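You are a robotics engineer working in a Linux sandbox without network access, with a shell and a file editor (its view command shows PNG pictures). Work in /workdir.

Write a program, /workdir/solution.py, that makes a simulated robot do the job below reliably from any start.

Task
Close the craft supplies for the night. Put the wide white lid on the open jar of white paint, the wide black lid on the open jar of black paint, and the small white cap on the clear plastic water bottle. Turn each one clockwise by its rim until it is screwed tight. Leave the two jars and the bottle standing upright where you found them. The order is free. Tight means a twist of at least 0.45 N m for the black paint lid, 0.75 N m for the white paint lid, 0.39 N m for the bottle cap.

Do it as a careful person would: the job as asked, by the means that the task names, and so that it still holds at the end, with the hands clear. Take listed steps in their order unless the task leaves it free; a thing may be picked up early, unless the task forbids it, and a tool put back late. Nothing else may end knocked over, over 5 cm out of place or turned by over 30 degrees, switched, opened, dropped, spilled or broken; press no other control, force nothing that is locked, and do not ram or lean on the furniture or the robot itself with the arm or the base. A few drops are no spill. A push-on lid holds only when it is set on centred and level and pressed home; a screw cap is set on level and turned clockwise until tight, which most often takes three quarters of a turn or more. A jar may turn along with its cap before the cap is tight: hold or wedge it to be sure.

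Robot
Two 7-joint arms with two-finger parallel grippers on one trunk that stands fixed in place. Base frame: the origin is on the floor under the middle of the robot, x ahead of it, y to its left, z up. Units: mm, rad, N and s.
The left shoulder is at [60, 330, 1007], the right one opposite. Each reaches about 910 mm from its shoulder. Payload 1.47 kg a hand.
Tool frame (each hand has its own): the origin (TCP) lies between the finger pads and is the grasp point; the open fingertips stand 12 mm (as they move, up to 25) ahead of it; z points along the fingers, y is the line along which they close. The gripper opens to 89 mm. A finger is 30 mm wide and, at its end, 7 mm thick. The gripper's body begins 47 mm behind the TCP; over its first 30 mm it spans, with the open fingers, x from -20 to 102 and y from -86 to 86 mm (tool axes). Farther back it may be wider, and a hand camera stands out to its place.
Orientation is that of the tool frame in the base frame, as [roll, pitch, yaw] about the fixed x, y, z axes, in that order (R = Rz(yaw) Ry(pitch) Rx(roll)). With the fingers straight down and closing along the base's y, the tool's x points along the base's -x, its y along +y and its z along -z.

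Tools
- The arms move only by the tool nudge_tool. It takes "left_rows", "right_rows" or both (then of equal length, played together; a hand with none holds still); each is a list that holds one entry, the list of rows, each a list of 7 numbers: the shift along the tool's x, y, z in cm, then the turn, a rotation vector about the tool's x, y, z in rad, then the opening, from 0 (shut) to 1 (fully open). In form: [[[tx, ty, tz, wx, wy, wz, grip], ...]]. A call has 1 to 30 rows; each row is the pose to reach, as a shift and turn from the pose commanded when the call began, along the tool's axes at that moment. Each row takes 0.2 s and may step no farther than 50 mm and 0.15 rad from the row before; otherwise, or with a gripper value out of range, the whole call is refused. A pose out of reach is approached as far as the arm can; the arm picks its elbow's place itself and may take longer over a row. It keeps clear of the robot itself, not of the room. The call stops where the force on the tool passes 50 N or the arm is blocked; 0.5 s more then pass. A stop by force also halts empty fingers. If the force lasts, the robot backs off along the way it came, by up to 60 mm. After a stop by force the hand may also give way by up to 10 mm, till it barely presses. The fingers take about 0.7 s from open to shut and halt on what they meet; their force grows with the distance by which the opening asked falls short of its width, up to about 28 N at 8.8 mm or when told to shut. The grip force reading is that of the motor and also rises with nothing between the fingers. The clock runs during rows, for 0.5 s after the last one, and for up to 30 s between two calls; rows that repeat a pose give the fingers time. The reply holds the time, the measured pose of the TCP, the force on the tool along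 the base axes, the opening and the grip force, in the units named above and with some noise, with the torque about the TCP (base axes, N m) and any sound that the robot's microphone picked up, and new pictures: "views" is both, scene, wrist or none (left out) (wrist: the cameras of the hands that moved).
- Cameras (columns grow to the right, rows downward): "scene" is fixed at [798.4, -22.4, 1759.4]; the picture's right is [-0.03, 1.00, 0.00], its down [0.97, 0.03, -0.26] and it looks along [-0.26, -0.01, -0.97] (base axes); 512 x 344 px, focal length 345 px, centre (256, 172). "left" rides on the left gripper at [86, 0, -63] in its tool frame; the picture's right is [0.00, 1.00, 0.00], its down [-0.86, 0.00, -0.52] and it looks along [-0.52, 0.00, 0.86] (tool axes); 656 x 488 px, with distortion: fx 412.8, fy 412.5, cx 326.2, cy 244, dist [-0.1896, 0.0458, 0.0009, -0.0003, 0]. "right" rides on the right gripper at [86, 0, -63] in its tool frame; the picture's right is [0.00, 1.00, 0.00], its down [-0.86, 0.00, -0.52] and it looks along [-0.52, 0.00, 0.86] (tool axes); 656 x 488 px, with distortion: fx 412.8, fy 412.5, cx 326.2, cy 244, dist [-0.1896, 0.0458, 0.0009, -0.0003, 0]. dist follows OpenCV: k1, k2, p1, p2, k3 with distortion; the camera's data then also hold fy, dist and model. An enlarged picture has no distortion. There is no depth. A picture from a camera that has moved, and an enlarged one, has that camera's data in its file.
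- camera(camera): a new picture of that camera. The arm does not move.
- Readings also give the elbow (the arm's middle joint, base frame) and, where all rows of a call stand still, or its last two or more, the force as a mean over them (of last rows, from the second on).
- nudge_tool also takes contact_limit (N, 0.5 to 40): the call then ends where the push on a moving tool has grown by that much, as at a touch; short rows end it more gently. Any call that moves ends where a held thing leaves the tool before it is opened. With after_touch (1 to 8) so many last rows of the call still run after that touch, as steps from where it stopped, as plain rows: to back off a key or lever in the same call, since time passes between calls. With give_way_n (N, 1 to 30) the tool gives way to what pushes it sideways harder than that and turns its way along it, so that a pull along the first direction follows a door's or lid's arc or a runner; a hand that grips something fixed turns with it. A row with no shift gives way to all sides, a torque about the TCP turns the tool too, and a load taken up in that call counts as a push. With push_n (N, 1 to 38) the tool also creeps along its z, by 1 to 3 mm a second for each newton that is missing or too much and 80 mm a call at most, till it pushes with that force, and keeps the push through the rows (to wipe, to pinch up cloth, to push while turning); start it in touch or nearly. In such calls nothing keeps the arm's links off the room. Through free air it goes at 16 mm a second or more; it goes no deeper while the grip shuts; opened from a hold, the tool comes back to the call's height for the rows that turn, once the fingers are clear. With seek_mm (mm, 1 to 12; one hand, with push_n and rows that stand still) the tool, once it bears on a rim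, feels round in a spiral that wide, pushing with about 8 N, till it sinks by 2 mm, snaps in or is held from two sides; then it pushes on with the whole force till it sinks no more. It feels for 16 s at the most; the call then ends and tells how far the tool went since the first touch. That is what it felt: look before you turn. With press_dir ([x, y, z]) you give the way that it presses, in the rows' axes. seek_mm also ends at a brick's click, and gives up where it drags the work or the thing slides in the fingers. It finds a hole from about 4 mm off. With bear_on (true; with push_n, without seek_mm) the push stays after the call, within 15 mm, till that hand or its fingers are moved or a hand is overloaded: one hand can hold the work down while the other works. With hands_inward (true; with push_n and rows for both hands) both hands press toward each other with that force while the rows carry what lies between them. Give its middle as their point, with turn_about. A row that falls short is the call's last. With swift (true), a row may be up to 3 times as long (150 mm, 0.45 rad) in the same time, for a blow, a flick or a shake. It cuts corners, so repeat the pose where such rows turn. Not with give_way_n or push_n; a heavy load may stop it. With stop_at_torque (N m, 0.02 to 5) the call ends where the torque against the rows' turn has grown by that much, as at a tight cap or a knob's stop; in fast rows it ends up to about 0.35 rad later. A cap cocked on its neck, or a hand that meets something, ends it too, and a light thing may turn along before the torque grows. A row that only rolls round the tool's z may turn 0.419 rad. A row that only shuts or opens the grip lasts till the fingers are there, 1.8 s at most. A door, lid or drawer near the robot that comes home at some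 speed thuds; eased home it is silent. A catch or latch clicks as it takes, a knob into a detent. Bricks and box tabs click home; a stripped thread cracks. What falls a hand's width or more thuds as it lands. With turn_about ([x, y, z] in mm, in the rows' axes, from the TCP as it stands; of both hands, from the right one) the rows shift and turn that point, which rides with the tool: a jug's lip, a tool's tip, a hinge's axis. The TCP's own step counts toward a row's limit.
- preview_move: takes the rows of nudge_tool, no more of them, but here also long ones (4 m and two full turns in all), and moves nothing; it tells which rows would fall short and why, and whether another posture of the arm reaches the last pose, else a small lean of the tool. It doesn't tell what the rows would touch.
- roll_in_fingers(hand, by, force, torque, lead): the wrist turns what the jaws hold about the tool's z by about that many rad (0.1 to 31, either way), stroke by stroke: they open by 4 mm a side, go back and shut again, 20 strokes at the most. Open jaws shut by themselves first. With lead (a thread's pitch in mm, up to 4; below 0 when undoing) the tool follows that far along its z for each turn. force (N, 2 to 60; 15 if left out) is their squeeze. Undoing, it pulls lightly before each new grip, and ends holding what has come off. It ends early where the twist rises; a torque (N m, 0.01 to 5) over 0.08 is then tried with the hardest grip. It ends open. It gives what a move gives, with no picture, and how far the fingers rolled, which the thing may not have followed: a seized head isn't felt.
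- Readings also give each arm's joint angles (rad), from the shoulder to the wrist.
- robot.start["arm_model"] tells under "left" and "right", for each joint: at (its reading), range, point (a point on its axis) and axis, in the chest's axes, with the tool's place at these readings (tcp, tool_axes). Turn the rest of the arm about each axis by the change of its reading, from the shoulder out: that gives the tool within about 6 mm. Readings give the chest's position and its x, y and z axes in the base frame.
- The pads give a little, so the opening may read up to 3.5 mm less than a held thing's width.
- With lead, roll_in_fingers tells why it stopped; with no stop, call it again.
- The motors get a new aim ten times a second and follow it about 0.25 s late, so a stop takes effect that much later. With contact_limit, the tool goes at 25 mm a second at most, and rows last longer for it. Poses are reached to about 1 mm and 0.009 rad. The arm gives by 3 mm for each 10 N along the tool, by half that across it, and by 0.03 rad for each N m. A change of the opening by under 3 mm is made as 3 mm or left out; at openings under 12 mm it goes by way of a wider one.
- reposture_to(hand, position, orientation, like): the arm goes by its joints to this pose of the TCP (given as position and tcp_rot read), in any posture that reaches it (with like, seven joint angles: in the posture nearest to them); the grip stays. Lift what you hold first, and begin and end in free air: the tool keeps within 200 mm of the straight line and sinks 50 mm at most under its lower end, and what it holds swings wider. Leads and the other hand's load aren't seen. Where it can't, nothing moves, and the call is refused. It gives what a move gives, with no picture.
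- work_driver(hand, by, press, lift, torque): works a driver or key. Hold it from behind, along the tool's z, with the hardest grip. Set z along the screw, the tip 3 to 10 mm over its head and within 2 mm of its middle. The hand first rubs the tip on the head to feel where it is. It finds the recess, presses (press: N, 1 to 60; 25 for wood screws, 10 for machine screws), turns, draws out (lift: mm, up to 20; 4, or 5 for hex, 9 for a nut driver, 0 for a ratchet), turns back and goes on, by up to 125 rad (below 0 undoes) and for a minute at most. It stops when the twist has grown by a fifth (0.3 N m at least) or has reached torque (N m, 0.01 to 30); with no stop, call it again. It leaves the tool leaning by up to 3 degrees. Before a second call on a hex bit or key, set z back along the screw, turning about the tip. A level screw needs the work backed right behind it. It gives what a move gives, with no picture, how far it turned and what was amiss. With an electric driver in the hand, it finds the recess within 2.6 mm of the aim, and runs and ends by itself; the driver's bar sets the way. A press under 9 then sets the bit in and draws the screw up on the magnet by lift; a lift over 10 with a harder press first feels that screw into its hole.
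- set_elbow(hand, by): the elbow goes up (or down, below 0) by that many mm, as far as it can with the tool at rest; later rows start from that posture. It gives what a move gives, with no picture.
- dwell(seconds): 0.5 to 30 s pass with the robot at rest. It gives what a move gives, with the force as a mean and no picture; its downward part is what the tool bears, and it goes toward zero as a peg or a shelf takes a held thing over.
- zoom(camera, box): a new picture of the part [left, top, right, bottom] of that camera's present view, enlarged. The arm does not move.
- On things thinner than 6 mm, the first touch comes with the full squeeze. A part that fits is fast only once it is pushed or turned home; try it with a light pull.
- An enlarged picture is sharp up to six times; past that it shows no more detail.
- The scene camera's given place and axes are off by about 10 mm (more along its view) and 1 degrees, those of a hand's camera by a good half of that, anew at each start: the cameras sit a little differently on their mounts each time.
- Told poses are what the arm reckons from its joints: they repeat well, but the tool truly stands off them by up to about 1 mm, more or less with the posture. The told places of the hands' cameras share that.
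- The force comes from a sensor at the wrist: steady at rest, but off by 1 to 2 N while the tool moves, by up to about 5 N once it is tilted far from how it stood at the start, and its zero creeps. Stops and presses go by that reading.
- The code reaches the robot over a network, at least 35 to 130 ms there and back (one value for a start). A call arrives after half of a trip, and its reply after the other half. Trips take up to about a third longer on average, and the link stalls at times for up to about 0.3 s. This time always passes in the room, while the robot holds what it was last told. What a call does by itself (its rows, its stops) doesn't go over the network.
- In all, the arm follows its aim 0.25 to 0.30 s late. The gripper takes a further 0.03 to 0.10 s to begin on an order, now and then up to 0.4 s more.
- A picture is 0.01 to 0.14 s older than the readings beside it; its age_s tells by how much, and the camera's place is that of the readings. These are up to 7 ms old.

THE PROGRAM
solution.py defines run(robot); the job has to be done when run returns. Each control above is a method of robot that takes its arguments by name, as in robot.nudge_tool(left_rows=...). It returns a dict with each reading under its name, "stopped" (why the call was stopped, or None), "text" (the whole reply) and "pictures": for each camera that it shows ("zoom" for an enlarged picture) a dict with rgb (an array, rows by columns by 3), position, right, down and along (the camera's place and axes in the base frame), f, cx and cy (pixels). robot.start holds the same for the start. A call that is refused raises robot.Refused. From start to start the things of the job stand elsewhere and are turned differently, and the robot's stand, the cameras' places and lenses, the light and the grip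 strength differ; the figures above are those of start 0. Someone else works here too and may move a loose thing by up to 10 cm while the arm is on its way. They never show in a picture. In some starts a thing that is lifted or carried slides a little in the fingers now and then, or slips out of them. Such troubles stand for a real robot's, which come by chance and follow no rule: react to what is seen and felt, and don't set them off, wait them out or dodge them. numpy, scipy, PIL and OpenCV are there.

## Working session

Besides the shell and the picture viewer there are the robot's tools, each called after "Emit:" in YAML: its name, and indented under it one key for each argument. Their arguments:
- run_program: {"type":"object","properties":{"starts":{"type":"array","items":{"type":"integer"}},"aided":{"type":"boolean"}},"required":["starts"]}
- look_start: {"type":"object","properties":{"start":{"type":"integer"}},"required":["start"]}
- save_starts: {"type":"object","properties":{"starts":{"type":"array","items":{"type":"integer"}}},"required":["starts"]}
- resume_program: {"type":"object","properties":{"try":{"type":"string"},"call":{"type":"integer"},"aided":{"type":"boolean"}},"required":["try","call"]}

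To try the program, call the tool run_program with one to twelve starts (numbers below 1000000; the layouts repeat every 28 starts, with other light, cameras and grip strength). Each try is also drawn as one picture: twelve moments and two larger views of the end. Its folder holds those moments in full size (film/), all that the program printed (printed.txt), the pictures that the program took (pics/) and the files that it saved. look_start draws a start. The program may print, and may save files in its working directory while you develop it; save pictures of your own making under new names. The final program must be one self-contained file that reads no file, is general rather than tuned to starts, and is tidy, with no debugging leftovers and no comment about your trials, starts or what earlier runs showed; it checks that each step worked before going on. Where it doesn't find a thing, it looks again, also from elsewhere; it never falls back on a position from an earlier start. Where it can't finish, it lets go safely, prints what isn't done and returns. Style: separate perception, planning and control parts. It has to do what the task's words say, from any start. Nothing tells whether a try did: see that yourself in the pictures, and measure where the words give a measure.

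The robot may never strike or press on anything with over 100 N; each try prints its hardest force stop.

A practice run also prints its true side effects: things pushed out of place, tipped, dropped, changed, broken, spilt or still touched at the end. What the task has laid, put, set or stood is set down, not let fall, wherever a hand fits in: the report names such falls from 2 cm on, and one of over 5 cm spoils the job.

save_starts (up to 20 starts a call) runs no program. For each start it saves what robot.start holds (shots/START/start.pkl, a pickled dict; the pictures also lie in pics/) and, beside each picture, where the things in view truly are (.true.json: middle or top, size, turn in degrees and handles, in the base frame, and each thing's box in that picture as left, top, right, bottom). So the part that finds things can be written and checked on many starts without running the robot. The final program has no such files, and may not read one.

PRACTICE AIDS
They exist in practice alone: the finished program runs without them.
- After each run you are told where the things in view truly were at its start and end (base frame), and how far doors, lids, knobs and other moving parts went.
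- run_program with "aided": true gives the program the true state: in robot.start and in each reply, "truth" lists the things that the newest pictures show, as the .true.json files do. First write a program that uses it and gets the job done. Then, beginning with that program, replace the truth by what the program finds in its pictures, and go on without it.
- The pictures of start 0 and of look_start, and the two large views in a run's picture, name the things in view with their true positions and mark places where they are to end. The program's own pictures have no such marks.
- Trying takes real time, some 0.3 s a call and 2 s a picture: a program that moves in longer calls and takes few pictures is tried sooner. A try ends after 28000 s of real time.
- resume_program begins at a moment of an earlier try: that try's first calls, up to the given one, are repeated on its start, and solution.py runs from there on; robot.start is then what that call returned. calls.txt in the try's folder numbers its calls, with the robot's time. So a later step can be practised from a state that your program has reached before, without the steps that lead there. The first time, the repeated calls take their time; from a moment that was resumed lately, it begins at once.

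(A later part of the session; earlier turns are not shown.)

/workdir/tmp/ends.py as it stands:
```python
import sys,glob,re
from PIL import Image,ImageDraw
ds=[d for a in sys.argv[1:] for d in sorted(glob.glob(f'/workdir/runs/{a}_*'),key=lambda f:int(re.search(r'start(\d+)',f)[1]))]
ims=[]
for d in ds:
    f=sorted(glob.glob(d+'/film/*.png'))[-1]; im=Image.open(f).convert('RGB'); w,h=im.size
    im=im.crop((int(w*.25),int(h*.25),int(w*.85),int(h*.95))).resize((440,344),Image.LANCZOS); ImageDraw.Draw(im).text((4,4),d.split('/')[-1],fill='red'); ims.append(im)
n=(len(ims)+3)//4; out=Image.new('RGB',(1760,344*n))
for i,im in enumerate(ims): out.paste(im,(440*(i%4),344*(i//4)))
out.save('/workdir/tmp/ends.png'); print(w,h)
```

Emit:
run_program:
  starts: [112,113,114,115,116,117,118,119,120,121,122,123]

```text
start 112: the program ran to its end; ended at 748 s after 456 calls; force stops 0; side effects: none; picture: runs/045_start112/film.png
truly, at the start (base frame, mm): white paint jar middle [611.0, 20.0, 793.0], turned -133.0 degrees; black paint jar middle [736.0, -43.0, 793.0], turned -178.0 degrees; water bottle middle [855.0, -10.0, 854.0], turned -144.0 degrees; white paint lid middle [530.0, 120.0, 766.0], turned -90.0 degrees; black paint lid middle [530.0, -220.0, 766.0], turned -90.0 degrees
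truly, at the end (base frame, mm): white paint jar middle [611.0, 20.0, 793.0], turned -133.0 degrees; black paint jar middle [736.0, -42.0, 793.0], turned -177.0 degrees; water bottle middle [853.0, -8.0, 854.0], turned -144.0 degrees
truly, parts that move: loaded glue stick slides from 0 (shut) to 126 (open) mm: 0 at the start, 0 to 0 on the way, 0 at the end; glue gun trigger turns from 0 (shut) to 17 (open) degrees: -0 at the start, -0 to -0 on the way, -0 at the end
All three lids are screwed tight.

start 113: the program ran to its end; ended at 697 s after 433 calls; force stops 0; side effects: none; picture: runs/045_start113/film.png
truly, at the start (base frame, mm): white paint jar middle [576.0, -21.0, 793.0], turned 138.0 degrees; black paint jar middle [491.0, -250.0, 793.0], turned -34.0 degrees; water bottle middle [837.0, 32.0, 854.0], turned 127.0 degrees; white paint lid middle [580.0, 170.0, 766.0], turned -90.0 degrees; black paint lid middle [580.0, -170.0, 766.0], turned -90.0 degrees
truly, at the end (base frame, mm): white paint jar middle [577.0, -19.0, 793.0], turned 129.0 degrees; black paint jar middle [491.0, -250.0, 793.0], turned -34.0 degrees; water bottle middle [838.0, 32.0, 854.0], turned 128.0 degrees; black paint lid middle [491.0, -250.0, 823.0], turned 19.0 degrees
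truly, parts that move: loaded glue stick slides from 0 (shut) to 126 (open) mm: 0 at the start, 0 to 0 on the way, 0 at the end; glue gun trigger turns from 0 (shut) to 17 (open) degrees: -0 at the start, -0 to -0 on the way, -0 at the end
All three lids are screwed tight.

start 114: the program ran to its end; ended at 770 s after 444 calls; force stops 0; side effects: none; picture: runs/045_start114/film.png
truly, at the start (base frame, mm): white paint jar middle [697.0, 38.0, 793.0], turned 67.0 degrees; black paint jar middle [535.0, 6.0, 793.0], turned 180.0 degrees; water bottle middle [873.0, 121.0, 854.0], turned 153.0 degrees; white paint lid middle [530.0, 220.0, 766.0], turned -90.0 degrees; black paint lid middle [530.0, -120.0, 766.0], turned -90.0 degrees
truly, at the end (base frame, mm): white paint jar middle [697.0, 38.0, 793.0], turned 65.0 degrees; black paint jar middle [535.0, 6.0, 793.0], turned 180.0 degrees; water bottle middle [874.0, 120.0, 854.0], turned 153.0 degrees
truly, parts that move: loaded glue stick slides from 0 (shut) to 126 (open) mm: 0 at the start, 0 to 0 on the way, 0 at the end; glue gun trigger turns from 0 (shut) to 17 (open) degrees: -0 at the start, -0 to -0 on the way, -0 at the end
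All three lids are screwed tight.

start 115: the program ran to its end; ended at 559 s after 329 calls; force stops 0; side effects: none; picture: runs/045_start115/film.png
truly, at the start (base frame, mm): white paint jar middle [498.0, -23.0, 793.0], turned 171.0 degrees; black paint jar middle [564.0, -205.0, 793.0], turned -12.0 degrees; water bottle middle [683.0, -3.0, 854.0], turned 141.0 degrees; white paint lid middle [480.0, 220.0, 766.0], turned -90.0 degrees; black paint lid middle [480.0, -120.0, 766.0], turned -90.0 degrees
truly, at the end (base frame, mm): white paint jar middle [498.0, -23.0, 793.0], turned 171.0 degrees; black paint jar middle [565.0, -206.0, 793.0], turned -13.0 degrees; water bottle middle [682.0, -4.0, 854.0], turned 141.0 degrees; black paint lid middle [565.0, -206.0, 823.0], turned 72.0 degrees
truly, parts that move: loaded glue stick slides from 0 (shut) to 126 (open) mm: 0 at the start, 0 to 0 on the way, 0 at the end; glue gun trigger turns from 0 (shut) to 17 (open) degrees: -0 at the start, -0 to -0 on the way, -0 at the end
All three lids are screwed tight.

start 116: the program ran to its end; ended at 983 s after 586 calls; force stops 0; side effects: none; picture: runs/045_start116/film.png
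truly, at the start (base frame, mm): white paint jar middle [802.0, -47.0, 793.0], turned 80.0 degrees; black paint jar middle [467.0, -47.0, 793.0], turned 76.0 degrees; water bottle middle [565.0, -20.0, 854.0], turned 124.0 degrees; white paint lid middle [580.0, 220.0, 766.0], turned -90.0 degrees; black paint lid middle [580.0, -120.0, 766.0], turned -90.0 degrees
truly, at the end (base frame, mm): white paint jar middle [803.0, -45.0, 793.0], turned 79.0 degrees; black paint jar middle [466.0, -47.0, 793.0], turned 77.0 degrees; water bottle middle [566.0, -20.0, 854.0], turned 124.0 degrees
truly, parts that move: loaded glue stick slides from 0 (shut) to 126 (open) mm: 0 at the start, 0 to 0 on the way, 0 at the end; glue gun trigger turns from 0 (shut) to 17 (open) degrees: -0 at the start, -0 to -0 on the way, -0 at the end
Trying again, because the white jar slid down in the fingers.
Trying again, because the white lid does not go on as it sits in the fingers.
All three lids are screwed tight.

start 117: the program ran to its end; ended at 633 s after 393 calls; force stops 0; side effects: none; picture: runs/045_start117/film.png
truly, at the start (base frame, mm): white paint jar middle [421.0, 39.0, 793.0], turned 85.0 degrees; black paint jar middle [549.0, -49.0, 793.0], turned 144.0 degrees; water bottle middle [674.0, -223.0, 854.0], turned -69.0 degrees; white paint lid middle [530.0, 170.0, 766.0], turned -90.0 degrees; black paint lid middle [530.0, -170.0, 766.0], turned -90.0 degrees
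truly, at the end (base frame, mm): white paint jar middle [422.0, 38.0, 793.0], turned 85.0 degrees; black paint jar middle [549.0, -49.0, 793.0], turned 143.0 degrees; water bottle middle [675.0, -223.0, 854.0], turned -68.0 degrees; bottle cap middle [675.0, -223.0, 944.0], turned 44.0 degrees; white paint lid middle [422.0, 38.0, 823.0], turned 14.0 degrees
truly, parts that move: loaded glue stick slides from 0 (shut) to 126 (open) mm: 0 at the start, 0 to 0 on the way, 0 at the end; glue gun trigger turns from 0 (shut) to 17 (open) degrees: -0 at the start, -0 to -0 on the way, -0 at the end
Trying again, because the right hand met something on its way to the cap.
All three lids are screwed tight.

start 118: the program ran to its end; ended at 599 s after 374 calls; force stops 0; side effects: none; picture: runs/045_start118/film.png
truly, at the start (base frame, mm): white paint jar middle [751.0, -37.0, 793.0], turned 3.0 degrees; black paint jar middle [394.0, -278.0, 793.0], turned -38.0 degrees; water bottle middle [549.0, -95.0, 854.0], turned -44.0 degrees; black paint lid middle [480.0, -220.0, 766.0], turned -90.0 degrees; white paint lid middle [480.0, 120.0, 766.0], turned -90.0 degrees
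truly, at the end (base frame, mm): white paint jar middle [752.0, -36.0, 793.0], turned 4.0 degrees; black paint jar middle [396.0, -276.0, 793.0], turned -39.0 degrees; water bottle middle [549.0, -95.0, 854.0], turned -44.0 degrees; black paint lid middle [396.0, -276.0, 823.0], turned 5.0 degrees; bottle cap middle [549.0, -95.0, 944.0], turned 10.0 degrees
truly, parts that move: loaded glue stick slides from 0 (shut) to 126 (open) mm: 0 at the start, 0 to 0 on the way, 0 at the end; glue gun trigger turns from 0 (shut) to 17 (open) degrees: -0 at the start, -0 to -0 on the way, -0 at the end
All three lids are screwed tight.

start 119: the program ran to its end; ended at 591 s after 333 calls; force stops 0; side effects: none; picture: runs/045_start119/film.png
truly, at the start (base frame, mm): white paint jar middle [454.0, 22.0, 793.0], turned -46.0 degrees; black paint jar middle [420.0, -134.0, 793.0], turned 96.0 degrees; water bottle middle [619.0, 135.0, 854.0], turned -31.0 degrees; black paint lid middle [530.0, -120.0, 766.0], turned -90.0 degrees; white paint lid middle [530.0, 220.0, 766.0], turned -90.0 degrees; bottle cap middle [670.0, -80.0, 768.0], turned -90.0 degrees
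truly, at the end (base frame, mm): white paint jar middle [454.0, 21.0, 793.0], turned -46.0 degrees; black paint jar middle [419.0, -134.0, 793.0], turned 95.0 degrees; water bottle middle [619.0, 135.0, 854.0], turned -32.0 degrees; black paint lid middle [419.0, -134.0, 823.0], turned 10.0 degrees; bottle cap middle [619.0, 135.0, 944.0], turned -48.0 degrees
truly, parts that move: loaded glue stick slides from 0 (shut) to 126 (open) mm: 0 at the start, 0 to 0 on the way, 0 at the end; glue gun trigger turns from 0 (shut) to 17 (open) degrees: -0 at the start, -0 to -0 on the way, -0 at the end
Trying again, because the right arm has no room in the posture that it has taken.
All three lids are screwed tight.

start 120: the program ran to its end; ended at 723 s after 443 calls; force stops 0; side effects: none; picture: runs/045_start120/film.png
truly, at the start (base frame, mm): white paint jar middle [425.0, -3.0, 793.0], turned 98.0 degrees; black paint jar middle [541.0, -257.0, 793.0], turned 23.0 degrees; water bottle middle [841.0, 14.0, 854.0], turned -143.0 degrees; black paint lid middle [530.0, -170.0, 766.0], turned -90.0 degrees; white paint lid middle [530.0, 170.0, 766.0], turned -90.0 degrees
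truly, at the end (base frame, mm): white paint jar middle [424.0, -3.0, 793.0], turned 98.0 degrees; black paint jar middle [542.0, -258.0, 793.0], turned 22.0 degrees; water bottle middle [845.0, 12.0, 854.0], turned -143.0 degrees; black paint lid middle [542.0, -258.0, 823.0], turned 11.0 degrees
truly, parts that move: loaded glue stick slides from 0 (shut) to 126 (open) mm: 0 at the start, 0 to 0 on the way, 0 at the end; glue gun trigger turns from 0 (shut) to 17 (open) degrees: -0 at the start, -0 to -0 on the way, -0 at the end
Trying again, because the white lid slipped out of the fingers.
Trying again, because the bottle slid down in the fingers.
All three lids are screwed tight.

start 121: the program ran to its end; ended at 744 s after 437 calls; force stops 0; side effects: none; picture: runs/045_start121/film.png
truly, at the start (base frame, mm): white paint jar middle [494.0, 275.0, 793.0], turned 177.0 degrees; black paint jar middle [609.0, 43.0, 793.0], turned 163.0 degrees; water bottle middle [859.0, 74.0, 854.0], turned 54.0 degrees; black paint lid middle [530.0, -170.0, 766.0], turned -90.0 degrees; white paint lid middle [530.0, 170.0, 766.0], turned -90.0 degrees; bottle cap middle [670.0, -130.0, 768.0], turned -90.0 degrees
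truly, at the end (base frame, mm): white paint jar middle [494.0, 273.0, 793.0], turned 168.0 degrees; black paint jar middle [610.0, 44.0, 793.0], turned 160.0 degrees; water bottle middle [858.0, 76.0, 854.0], turned 55.0 degrees; white paint lid middle [494.0, 273.0, 823.0], turned 25.0 degrees
truly, parts that move: loaded glue stick slides from 0 (shut) to 126 (open) mm: 0 at the start, 0 to 0 on the way, 0 at the end; glue gun trigger turns from 0 (shut) to 17 (open) degrees: -0 at the start, -0 to -0 on the way, -0 at the end
All three lids are screwed tight.

start 122: the program ran to its end; ended at 628 s after 370 calls; force stops 0; side effects: none; picture: runs/045_start122/film.png
truly, at the start (base frame, mm): white paint jar middle [366.0, 203.0, 793.0], turned -77.0 degrees; black paint jar middle [451.0, -105.0, 793.0], turned -96.0 degrees; water bottle middle [729.0, 14.0, 854.0], turned 174.0 degrees; white paint lid middle [380.0, 120.0, 766.0], turned -90.0 degrees; black paint lid middle [380.0, -220.0, 766.0], turned -90.0 degrees; bottle cap middle [520.0, -180.0, 768.0], turned -90.0 degrees; blank plaque middle [585.0, 230.0, 766.0], turned -86.0 degrees; wood offcut middle [569.0, 41.0, 764.0], turned -105.0 degrees; wood offcut middle [595.0, 93.0, 764.0], turned -50.0 degrees; high digit cube middle [595.0, -245.0, 774.0], turned -73.0 degrees
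truly, at the end (base frame, mm): white paint jar middle [367.0, 203.0, 793.0], turned -87.0 degrees; black paint jar middle [452.0, -106.0, 793.0], turned -98.0 degrees; water bottle middle [729.0, 14.0, 854.0], turned 176.0 degrees; white paint lid middle [367.0, 203.0, 823.0], turned -1.0 degrees; rough plaque middle [580.0, 430.0, 766.0], turned -95.0 degrees; black paint lid middle [452.0, -106.0, 823.0], turned 12.0 degrees; high digit cube middle [595.0, -245.0, 774.0], turned -73.0 degrees; blank plaque middle [585.0, 230.0, 766.0], turned -86.0 degrees
truly, parts that move: loaded glue stick slides from 0 (shut) to 126 (open) mm: 0 at the start, 0 to 0 on the way, 0 at the end; glue gun trigger turns from 0 (shut) to 17 (open) degrees: -0 at the start, -0 to -0 on the way, -0 at the end; feed carriage slides from 0 (shut) to 5 (open) mm: -0 at the start, -0 to -0 on the way, -0 at the end
All three lids are screwed tight.

start 123: the program ran to its end; ended at 791 s after 492 calls; force stops 0; side effects: none; picture: runs/045_start123/film.png
truly, at the start (base frame, mm): white paint jar middle [492.0, 306.0, 793.0], turned 172.0 degrees; black paint jar middle [395.0, -63.0, 793.0], turned -5.0 degrees; water bottle middle [436.0, 18.0, 854.0], turned -180.0 degrees; black paint lid middle [480.0, -120.0, 766.0], turned -90.0 degrees; white paint lid middle [480.0, 220.0, 766.0], turned -90.0 degrees; bottle cap middle [620.0, -80.0, 768.0], turned -90.0 degrees
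truly, at the end (base frame, mm): white paint jar middle [493.0, 305.0, 793.0], turned 171.0 degrees; black paint jar middle [396.0, -65.0, 793.0], turned -5.0 degrees; water bottle middle [436.0, 18.0, 854.0], turned -180.0 degrees; white paint lid middle [493.0, 305.0, 823.0], turned 8.0 degrees; bottle cap middle [436.0, 18.0, 944.0], turned 17.0 degrees; black paint lid middle [396.0, -65.0, 823.0], turned 57.0 degrees
truly, parts that move: loaded glue stick slides from 0 (shut) to 126 (open) mm: 0 at the start, 0 to 0 on the way, 0 at the end; glue gun trigger turns from 0 (shut) to 17 (open) degrees: -0 at the start, -0 to -0 on the way, -0 at the end
Trying again, because the white lid does not go on as it sits in the fingers.
All three lids are screwed tight.
```

```bash
cd /workdir; python3 tmp/ends.py 045
```

```text
640 400
```

View /workdir/tmp/ends.png

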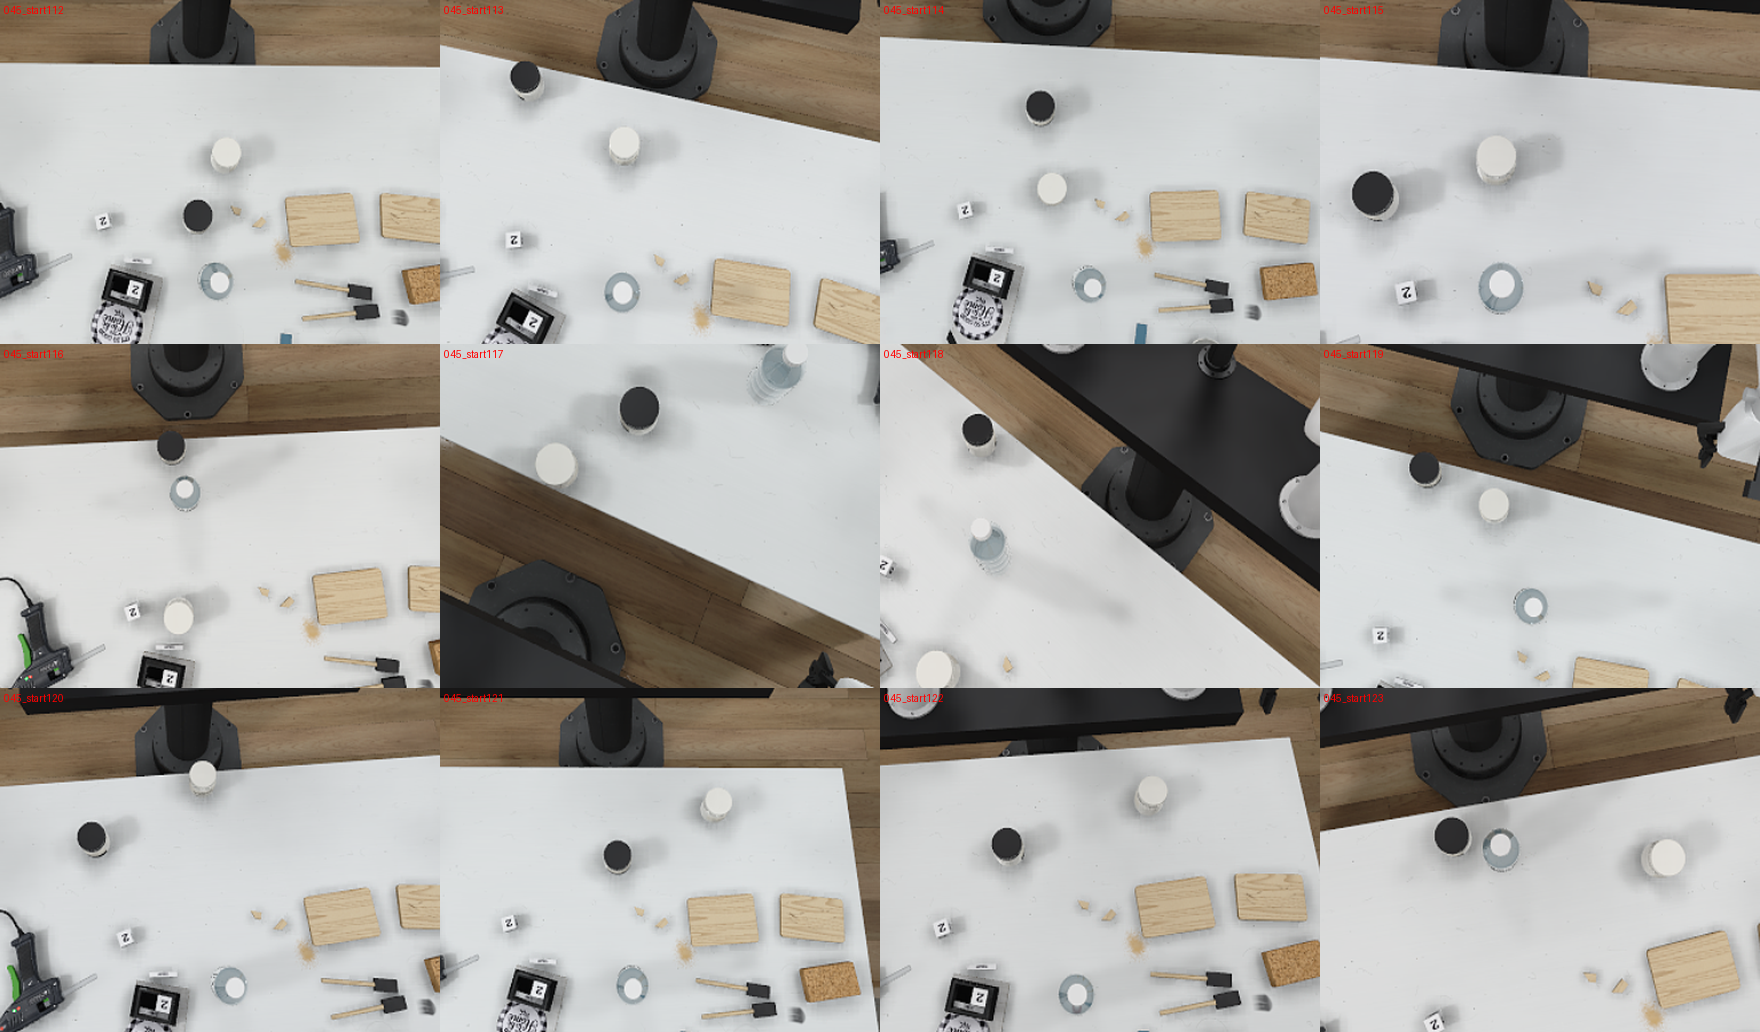

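```bash
cd /workdir && cat runs/045_start117/printed.txt; grep -n -i "touch\|stop\|contact" runs/045_start117/calls.txt | head; grep -n "camera\|reposture" runs/045_start117/calls.txt | awk '{printf "%s %s %s | ", $1,$2,$4}' | cut -c1-2500; ls runs/045_start117/pics | grep right.png | tr '\n' ' '
```

```text
Trying again, because the right hand met something on its way to the cap.
All three lids are screwed tight.
1:1 3.4 reposture_to | 3:3 7.8 reposture_to | 7:7 13.3 camera | 9:9 15.4 camera | 11:11 17.4 camera | 12:12 19.3 reposture_to | 16:16 24.9 camera | 18:18 26.9 camera | 20:20 29.0 camera | 21:21 30.9 reposture_to | 25:25 36.5 camera | 27:27 38.5 camera | 29:29 40.5 camera | 30:30 42.4 reposture_to | 34:34 48.0 camera | 36:36 50.0 camera | 38:38 52.1 camera | 39:39 54.0 reposture_to | 50:50 70.9 camera | 52:52 72.6 camera | 56:56 80.8 camera | 58:58 82.5 camera | 62:62 90.1 camera | 116:116 179.2 reposture_to | 121:121 189.5 reposture_to | 129:129 199.1 camera | 131:131 200.7 camera | 135:135 209.0 camera | 137:137 210.6 camera | 141:141 218.7 camera | 203:203 318.8 reposture_to | 209:209 331.2 reposture_to | 216:216 341.8 camera | 218:218 343.3 camera | 224:224 351.4 camera | 239:239 380.6 reposture_to | 246:246 390.6 camera | 248:248 392.2 camera | 252:252 401.7 camera | 254:254 403.3 camera | 259:259 414.8 reposture_to | 264:264 426.0 reposture_to | 272:272 439.7 camera | 274:274 441.3 camera | 280:280 449.1 camera | 292:292 470.1 reposture_to | 299:299 478.5 camera | 301:301 480.0 camera | 305:305 489.2 camera | 307:307 490.8 camera | 311:311 498.7 camera | 352:352 574.5 reposture_to | 357:357 586.3 reposture_to | 364:364 594.0 camera | 366:366 595.6 camera | 372:372 603.5 camera | 388:388 632.1 reposture_to | 
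000_right.png 031_right.png 033_right.png 035_right.png 042_right.png 044_right.png 046_right.png 068_right.png 071_right.png 076_right.png 156_right.png 158_right.png 252_right.png 254_right.png 261_right.png 291_right.png 293_right.png 313_right.png 315_right.png 321_right.png 348_right.png 350_right.png 354_right.png 410_right.png 412_right.png 418_right.png 
```

Emit:
run_program:
  starts: [124,125,126,127,128,129,130,131]

```text
start 124: the program ran to its end; ended at 710 s after 456 calls; force stops 0; side effects: none; picture: runs/046_start124/film.png
truly, at the start (base frame, mm): white paint jar middle [392.0, 53.0, 793.0], turned -57.0 degrees; black paint jar middle [464.0, -73.0, 793.0], turned -104.0 degrees; water bottle middle [820.0, 96.0, 854.0], turned 89.0 degrees; black paint lid middle [480.0, -170.0, 766.0], turned -90.0 degrees; white paint lid middle [480.0, 170.0, 766.0], turned -90.0 degrees; bottle cap middle [620.0, -130.0, 768.0], turned -90.0 degrees
truly, at the end (base frame, mm): white paint jar middle [394.0, 56.0, 793.0], turned -66.0 degrees; black paint jar middle [462.0, -74.0, 793.0], turned -104.0 degrees; water bottle middle [819.0, 96.0, 854.0], turned 97.0 degrees; white paint lid middle [394.0, 56.0, 823.0], turned 6.0 degrees; black paint lid middle [462.0, -74.0, 823.0], turned 14.0 degrees
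truly, parts that move: loaded glue stick slides from 0 (shut) to 126 (open) mm: 0 at the start, 0 to 0 on the way, 0 at the end; glue gun trigger turns from 0 (shut) to 17 (open) degrees: -0 at the start, -0 to -0 on the way, -0 at the end
All three lids are screwed tight.

start 125: the program ran to its end; ended at 821 s after 520 calls; force stops 0; side effects: none; picture: runs/046_start125/film.png
truly, at the start (base frame, mm): white paint jar middle [721.0, 30.0, 793.0], turned 22.0 degrees; black paint jar middle [387.0, 137.0, 793.0], turned -66.0 degrees; water bottle middle [810.0, 155.0, 854.0], turned -60.0 degrees; white paint lid middle [480.0, 220.0, 766.0], turned -90.0 degrees; black paint lid middle [480.0, -120.0, 766.0], turned -90.0 degrees
truly, at the end (base frame, mm): white paint jar middle [721.0, 29.0, 793.0], turned 23.0 degrees; black paint jar middle [386.0, 136.0, 793.0], turned -67.0 degrees; water bottle middle [810.0, 154.0, 854.0], turned -46.0 degrees; black paint lid middle [386.0, 136.0, 823.0], turned 15.0 degrees
truly, parts that move: loaded glue stick slides from 0 (shut) to 126 (open) mm: 0 at the start, 0 to 0 on the way, 0 at the end; glue gun trigger turns from 0 (shut) to 17 (open) degrees: -0 at the start, -0 to -0 on the way, -0 at the end
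Trying again, because the black lid slipped out of the fingers.
Trying again, because the black lid slipped out of the fingers.
All three lids are screwed tight.

start 126: the program ran to its end; ended at 548 s after 334 calls; force stops 0; side effects: none; picture: runs/046_start126/film.png
truly, at the start (base frame, mm): white paint jar middle [393.0, 235.0, 793.0], turned -154.0 degrees; black paint jar middle [457.0, 7.0, 793.0], turned -60.0 degrees; water bottle middle [576.0, 34.0, 854.0], turned 120.0 degrees; white paint lid middle [480.0, 170.0, 766.0], turned -90.0 degrees; black paint lid middle [480.0, -170.0, 766.0], turned -90.0 degrees; bottle cap middle [620.0, -130.0, 768.0], turned -90.0 degrees; blank plaque middle [685.0, 280.0, 766.0], turned -86.0 degrees; wood offcut middle [669.0, 91.0, 764.0], turned -105.0 degrees; wood offcut middle [695.0, 143.0, 764.0], turned -50.0 degrees
truly, at the end (base frame, mm): white paint jar middle [393.0, 235.0, 793.0], turned -155.0 degrees; black paint jar middle [456.0, 4.0, 793.0], turned -60.0 degrees; water bottle middle [576.0, 34.0, 854.0], turned 119.0 degrees; white paint lid middle [393.0, 235.0, 823.0], turned 30.0 degrees
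truly, parts that move: loaded glue stick slides from 0 (shut) to 126 (open) mm: 0 at the start, 0 to 0 on the way, 0 at the end; glue gun trigger turns from 0 (shut) to 17 (open) degrees: -0 at the start, -0 to -0 on the way, -0 at the end
All three lids are screwed tight.

start 127: the program ran to its end; ended at 469 s after 277 calls; force stops 0; side effects: none; picture: runs/046_start127/film.png
truly, at the start (base frame, mm): white paint jar middle [411.0, -63.0, 793.0], turned 27.0 degrees; black paint jar middle [414.0, 40.0, 793.0], turned 78.0 degrees; water bottle middle [647.0, -21.0, 854.0], turned 84.0 degrees; black paint lid middle [480.0, -220.0, 766.0], turned -90.0 degrees; bottle cap middle [620.0, -180.0, 768.0], turned -90.0 degrees; white paint lid middle [480.0, 120.0, 766.0], turned -90.0 degrees; high digit cube middle [695.0, -245.0, 774.0], turned -73.0 degrees
truly, at the end (base frame, mm): white paint jar middle [410.0, -62.0, 793.0], turned 25.0 degrees; black paint jar middle [414.0, 39.0, 793.0], turned 77.0 degrees; water bottle middle [646.0, -22.0, 854.0], turned 85.0 degrees; white paint lid middle [410.0, -62.0, 823.0], turned 6.0 degrees; black paint lid middle [414.0, 39.0, 823.0], turned 4.0 degrees
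truly, parts that move: loaded glue stick slides from 0 (shut) to 126 (open) mm: 0 at the start, 0 to 0 on the way, 0 at the end; glue gun trigger turns from 0 (shut) to 17 (open) degrees: -0 at the start, -0 to -0 on the way, -0 at the end
All three lids are screwed tight.

start 128: the program ran to its end; ended at 737 s after 482 calls; force stops 0; side effects: none; picture: runs/046_start128/film.png
truly, at the start (base frame, mm): white paint jar middle [628.0, 208.0, 793.0], turned -92.0 degrees; black paint jar middle [584.0, -132.0, 793.0], turned 163.0 degrees; water bottle middle [828.0, -7.0, 854.0], turned -173.0 degrees; black paint lid middle [530.0, -220.0, 766.0], turned -90.0 degrees; white paint lid middle [530.0, 120.0, 766.0], turned -90.0 degrees; bottle cap middle [670.0, -180.0, 768.0], turned -90.0 degrees
truly, at the end (base frame, mm): white paint jar middle [630.0, 208.0, 793.0], turned -93.0 degrees; black paint jar middle [584.0, -132.0, 793.0], turned 163.0 degrees; water bottle middle [828.0, -7.0, 854.0], turned -173.0 degrees; white paint lid middle [630.0, 208.0, 823.0], turned 126.0 degrees; black paint lid middle [584.0, -132.0, 823.0], turned 7.0 degrees
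truly, parts that move: loaded glue stick slides from 0 (shut) to 126 (open) mm: 0 at the start, 0 to 0 on the way, 0 at the end
All three lids are screwed tight.

start 129: the program ran to its end; ended at 744 s after 465 calls; force stops 0; side effects: none; picture: runs/046_start129/film.png
truly, at the start (base frame, mm): white paint jar middle [605.0, 35.0, 793.0], turned -81.0 degrees; black paint jar middle [474.0, -31.0, 793.0], turned -122.0 degrees; water bottle middle [576.0, -65.0, 854.0], turned -162.0 degrees; white paint lid middle [530.0, 120.0, 766.0], turned -90.0 degrees; black paint lid middle [530.0, -220.0, 766.0], turned -90.0 degrees; bottle cap middle [670.0, -180.0, 768.0], turned -90.0 degrees
truly, at the end (base frame, mm): white paint jar middle [606.0, 34.0, 793.0], turned -93.0 degrees; black paint jar middle [473.0, -31.0, 793.0], turned -124.0 degrees; water bottle middle [576.0, -66.0, 854.0], turned -162.0 degrees; bottle cap middle [576.0, -66.0, 944.0], turned 12.0 degrees
truly, parts that move: loaded glue stick slides from 0 (shut) to 126 (open) mm: 0 at the start, 0 to 0 on the way, 0 at the end
All three lids are screwed tight.

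start 130: the program ran to its end; ended at 603 s after 336 calls; force stops 0; side effects: none; picture: runs/046_start130/film.png
truly, at the start (base frame, mm): white paint jar middle [476.0, 193.0, 793.0], turned -141.0 degrees; black paint jar middle [508.0, -269.0, 793.0], turned 97.0 degrees; water bottle middle [602.0, -81.0, 854.0], turned -180.0 degrees; black paint lid middle [580.0, -170.0, 766.0], turned -90.0 degrees; white paint lid middle [580.0, 170.0, 766.0], turned -90.0 degrees
truly, at the end (base frame, mm): white paint jar middle [477.0, 193.0, 793.0], turned -141.0 degrees; black paint jar middle [507.0, -269.0, 793.0], turned 96.0 degrees; water bottle middle [602.0, -82.0, 854.0], turned -179.0 degrees; black paint lid middle [507.0, -269.0, 823.0], turned 29.0 degrees; white paint lid middle [477.0, 193.0, 823.0], turned 57.0 degrees; bottle cap middle [602.0, -82.0, 944.0], turned 20.0 degrees
truly, parts that move: loaded glue stick slides from 0 (shut) to 126 (open) mm: 0 at the start, 0 to 0 on the way, 0 at the end; glue gun trigger turns from 0 (shut) to 17 (open) degrees: -0 at the start, -0 to -0 on the way, -0 at the end
Trying again, because the white lid does not go on as it sits in the fingers.
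All three lids are screwed tight.

start 131: the program ran to its end; ended at 488 s after 287 calls; force stops 0; side effects: none; picture: runs/046_start131/film.png
truly, at the start (base frame, mm): white paint jar middle [570.0, 248.0, 793.0], turned 67.0 degrees; black paint jar middle [389.0, -215.0, 793.0], turned -154.0 degrees; water bottle middle [610.0, -83.0, 854.0], turned -171.0 degrees; white paint lid middle [480.0, 120.0, 766.0], turned -90.0 degrees; black paint lid middle [480.0, -220.0, 766.0], turned -90.0 degrees
truly, at the end (base frame, mm): white paint jar middle [570.0, 248.0, 793.0], turned 67.0 degrees; black paint jar middle [389.0, -215.0, 793.0], turned -154.0 degrees; water bottle middle [611.0, -82.0, 854.0], turned -172.0 degrees; black paint lid middle [389.0, -215.0, 823.0], turned 4.0 degrees; white paint lid middle [570.0, 248.0, 823.0], turned 136.0 degrees; bottle cap middle [611.0, -82.0, 944.0], turned 9.0 degrees
truly, parts that move: loaded glue stick slides from 0 (shut) to 126 (open) mm: 0 at the start, 0 to 0 on the way, 0 at the end; glue gun trigger turns from 0 (shut) to 17 (open) degrees: -0 at the start, -0 to -0 on the way, -0 at the end
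All three lids are screwed tight.
```

```bash
cd /workdir && md5sum solution.py && ls runs | tail -30 && cat tmp/ends.py && python3 tmp/ends.py 046
```

```text
9e68e1a8ac773d9f375f58a646e259e1  solution.py
044_start1014
044_start1015
044_start1016
044_start1017
044_start1018
044_start1019
044_start1020
044_start1021
044_start1022
044_start1023
045_start112
045_start113
045_start114
045_start115
045_start116
045_start117
045_start118
045_start119
045_start120
045_start121
045_start122
045_start123
046_start124
046_start125
046_start126
046_start127
046_start128
046_start129
046_start130
046_start131
import sys,glob,re
from PIL import Image,ImageDraw
ds=[d for a in sys.argv[1:] for d in sorted(glob.glob(f'/workdir/runs/{a}_*'),key=lambda f:int(re.search(r'start(\d+)',f)[1]))]
ims=[]
for d in ds:
    f=sorted(glob.glob(d+'/film/*.png'))[-1]; im=Image.open(f).convert('RGB'); w,h=im.size
    im=im.crop((int(w*.25),int(h*.25),int(w*.85),int(h*.95))).resize((440,344),Image.LANCZOS); ImageDraw.Draw(im).text((4,4),d.split('/')[-1],fill='red'); ims.append(im)
n=(len(ims)+3)//4; out=Image.new('RGB',(1760,344*n))
for i,im in enumerate(ims): out.paste(im,(440*(i%4),344*(i//4)))
out.save('/workdir/tmp/ends.png'); print(w,h)
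640 400
```

View /workdir/tmp/ends.png

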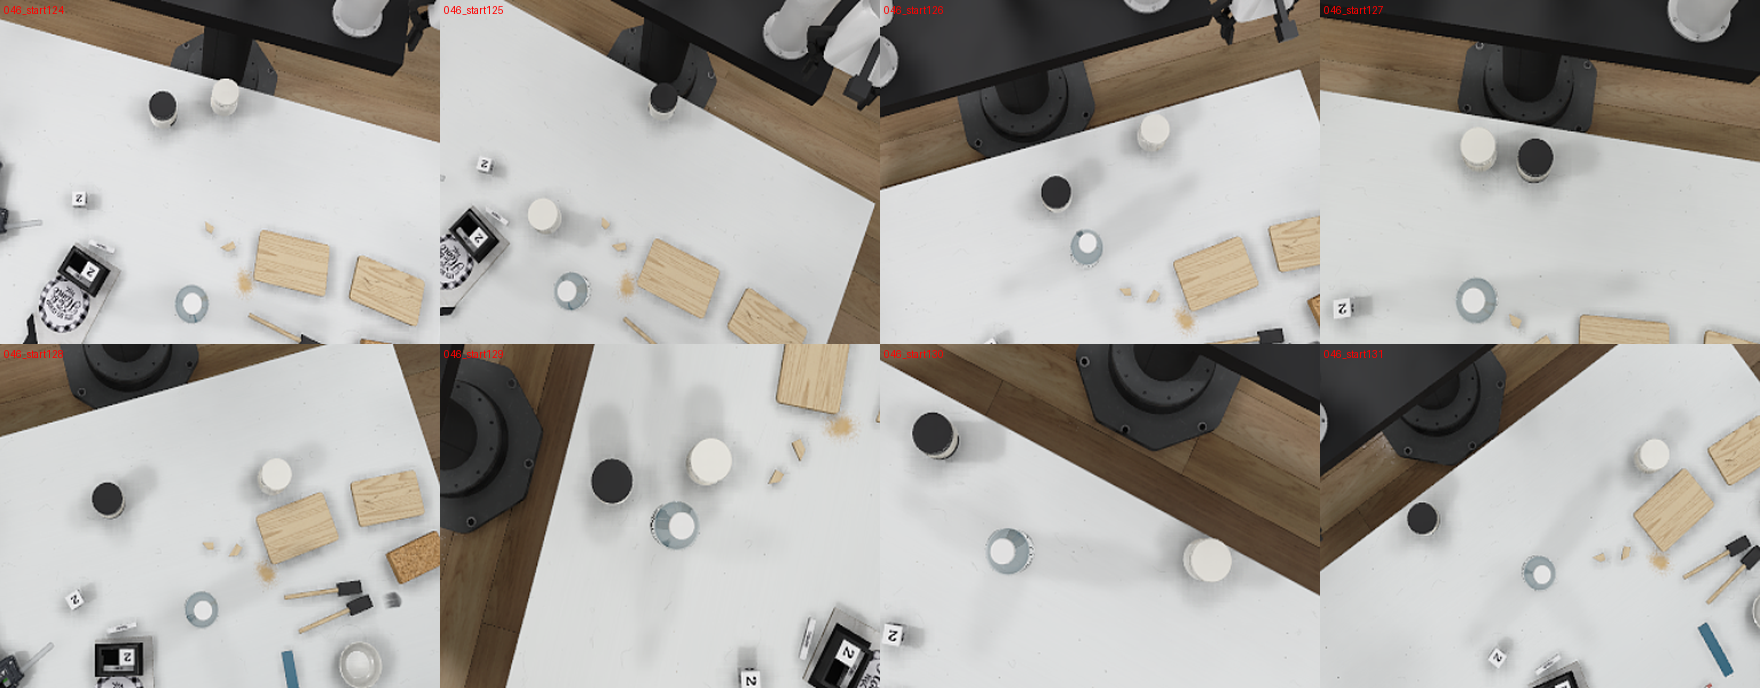

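```bash
cd /workdir && ls runs/045_start117 runs/046_start124 && cat runs/045_start117/printed.txt && ls runs/045_start117/pics | head -100
```

```text
runs/045_start117:
calls.txt
film
film.png
pics
printed.txt
solution.py

runs/046_start124:
calls.txt
film
film.png
pics
printed.txt
solution.py
Trying again, because the right hand met something on its way to the cap.
All three lids are screwed tight.
000_left.json
000_left.png
000_right.json
000_right.png
000_scene.json
000_scene.png
009_left.json
009_left.png
011_left.json
011_left.png
013_left.json
013_left.png
020_left.json
020_left.png
022_left.json
022_left.png
024_left.json
024_left.png
031_right.json
031_right.png
033_right.json
033_right.png
035_right.json
035_right.png
042_right.json
042_right.png
044_right.json
044_right.png
046_right.json
046_right.png
050_zoom.json
050_zoom.png
051_zoom.json
051_zoom.png
052_zoom.json
052_zoom.png
053_zoom.json
053_zoom.png
054_zoom.json
054_zoom.png
056_zoom.json
056_zoom.png
057_zoom.json
057_zoom.png
058_zoom.json
058_zoom.png
061_left.json
061_left.png
063_left.json
063_left.png
068_right.json
068_right.png
071_right.json
071_right.png
076_right.json
076_right.png
149_zoom.json
149_zoom.png
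150_zoom.json
150_zoom.png
151_zoom.json
151_zoom.png
152_zoom.json
152_zoom.png
156_right.json
156_right.png
158_right.json
158_right.png
162_left.json
162_left.png
165_left.json
165_left.png
169_left.json
169_left.png
247_zoom.json
247_zoom.png
248_zoom.json
248_zoom.png
249_zoom.json
249_zoom.png
250_zoom.json
250_zoom.png
252_right.json
252_right.png
254_right.json
254_right.png
261_right.json
261_right.png
279_zoom.json
279_zoom.png
280_zoom.json
280_zoom.png
281_zoom.json
281_zoom.png
282_zoom.json
282_zoom.png
285_left.json
285_left.png
287_left.json
287_left.png
```

```bash
cd /workdir && sed -n 283,302p runs/045_start117/calls.txt | cut -c1-330; ls runs/045_start117/pics | grep png | sed -n '48,70p'
```

```text
283 453.2 s nudge_tool
284 454.4 s nudge_tool
285 455.7 s nudge_tool
286 456.9 s nudge_tool
287 459.0 s nudge_tool
288 460.5 s nudge_tool
289 461.7 s nudge_tool
290 464.3 s nudge_tool
291 469.2 s nudge_tool
292 470.1 s reposture_to
293 471.2 s nudge_tool
294 471.3 s zoom
295 471.3 s zoom
296 471.4 s zoom
297 471.5 s zoom
298 478.4 s nudge_tool
299 478.5 s camera
300 480.0 s nudge_tool
301 480.0 s camera
302 483.0 s nudge_tool
282_zoom.png
285_left.png
287_left.png
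291_right.png
293_right.png
306_zoom.png
307_zoom.png
308_zoom.png
309_zoom.png
313_right.png
315_right.png
321_right.png
336_zoom.png
337_zoom.png
338_zoom.png
339_zoom.png
341_left.png
343_left.png
348_right.png
350_right.png
354_right.png
405_zoom.png
406_zoom.png
```

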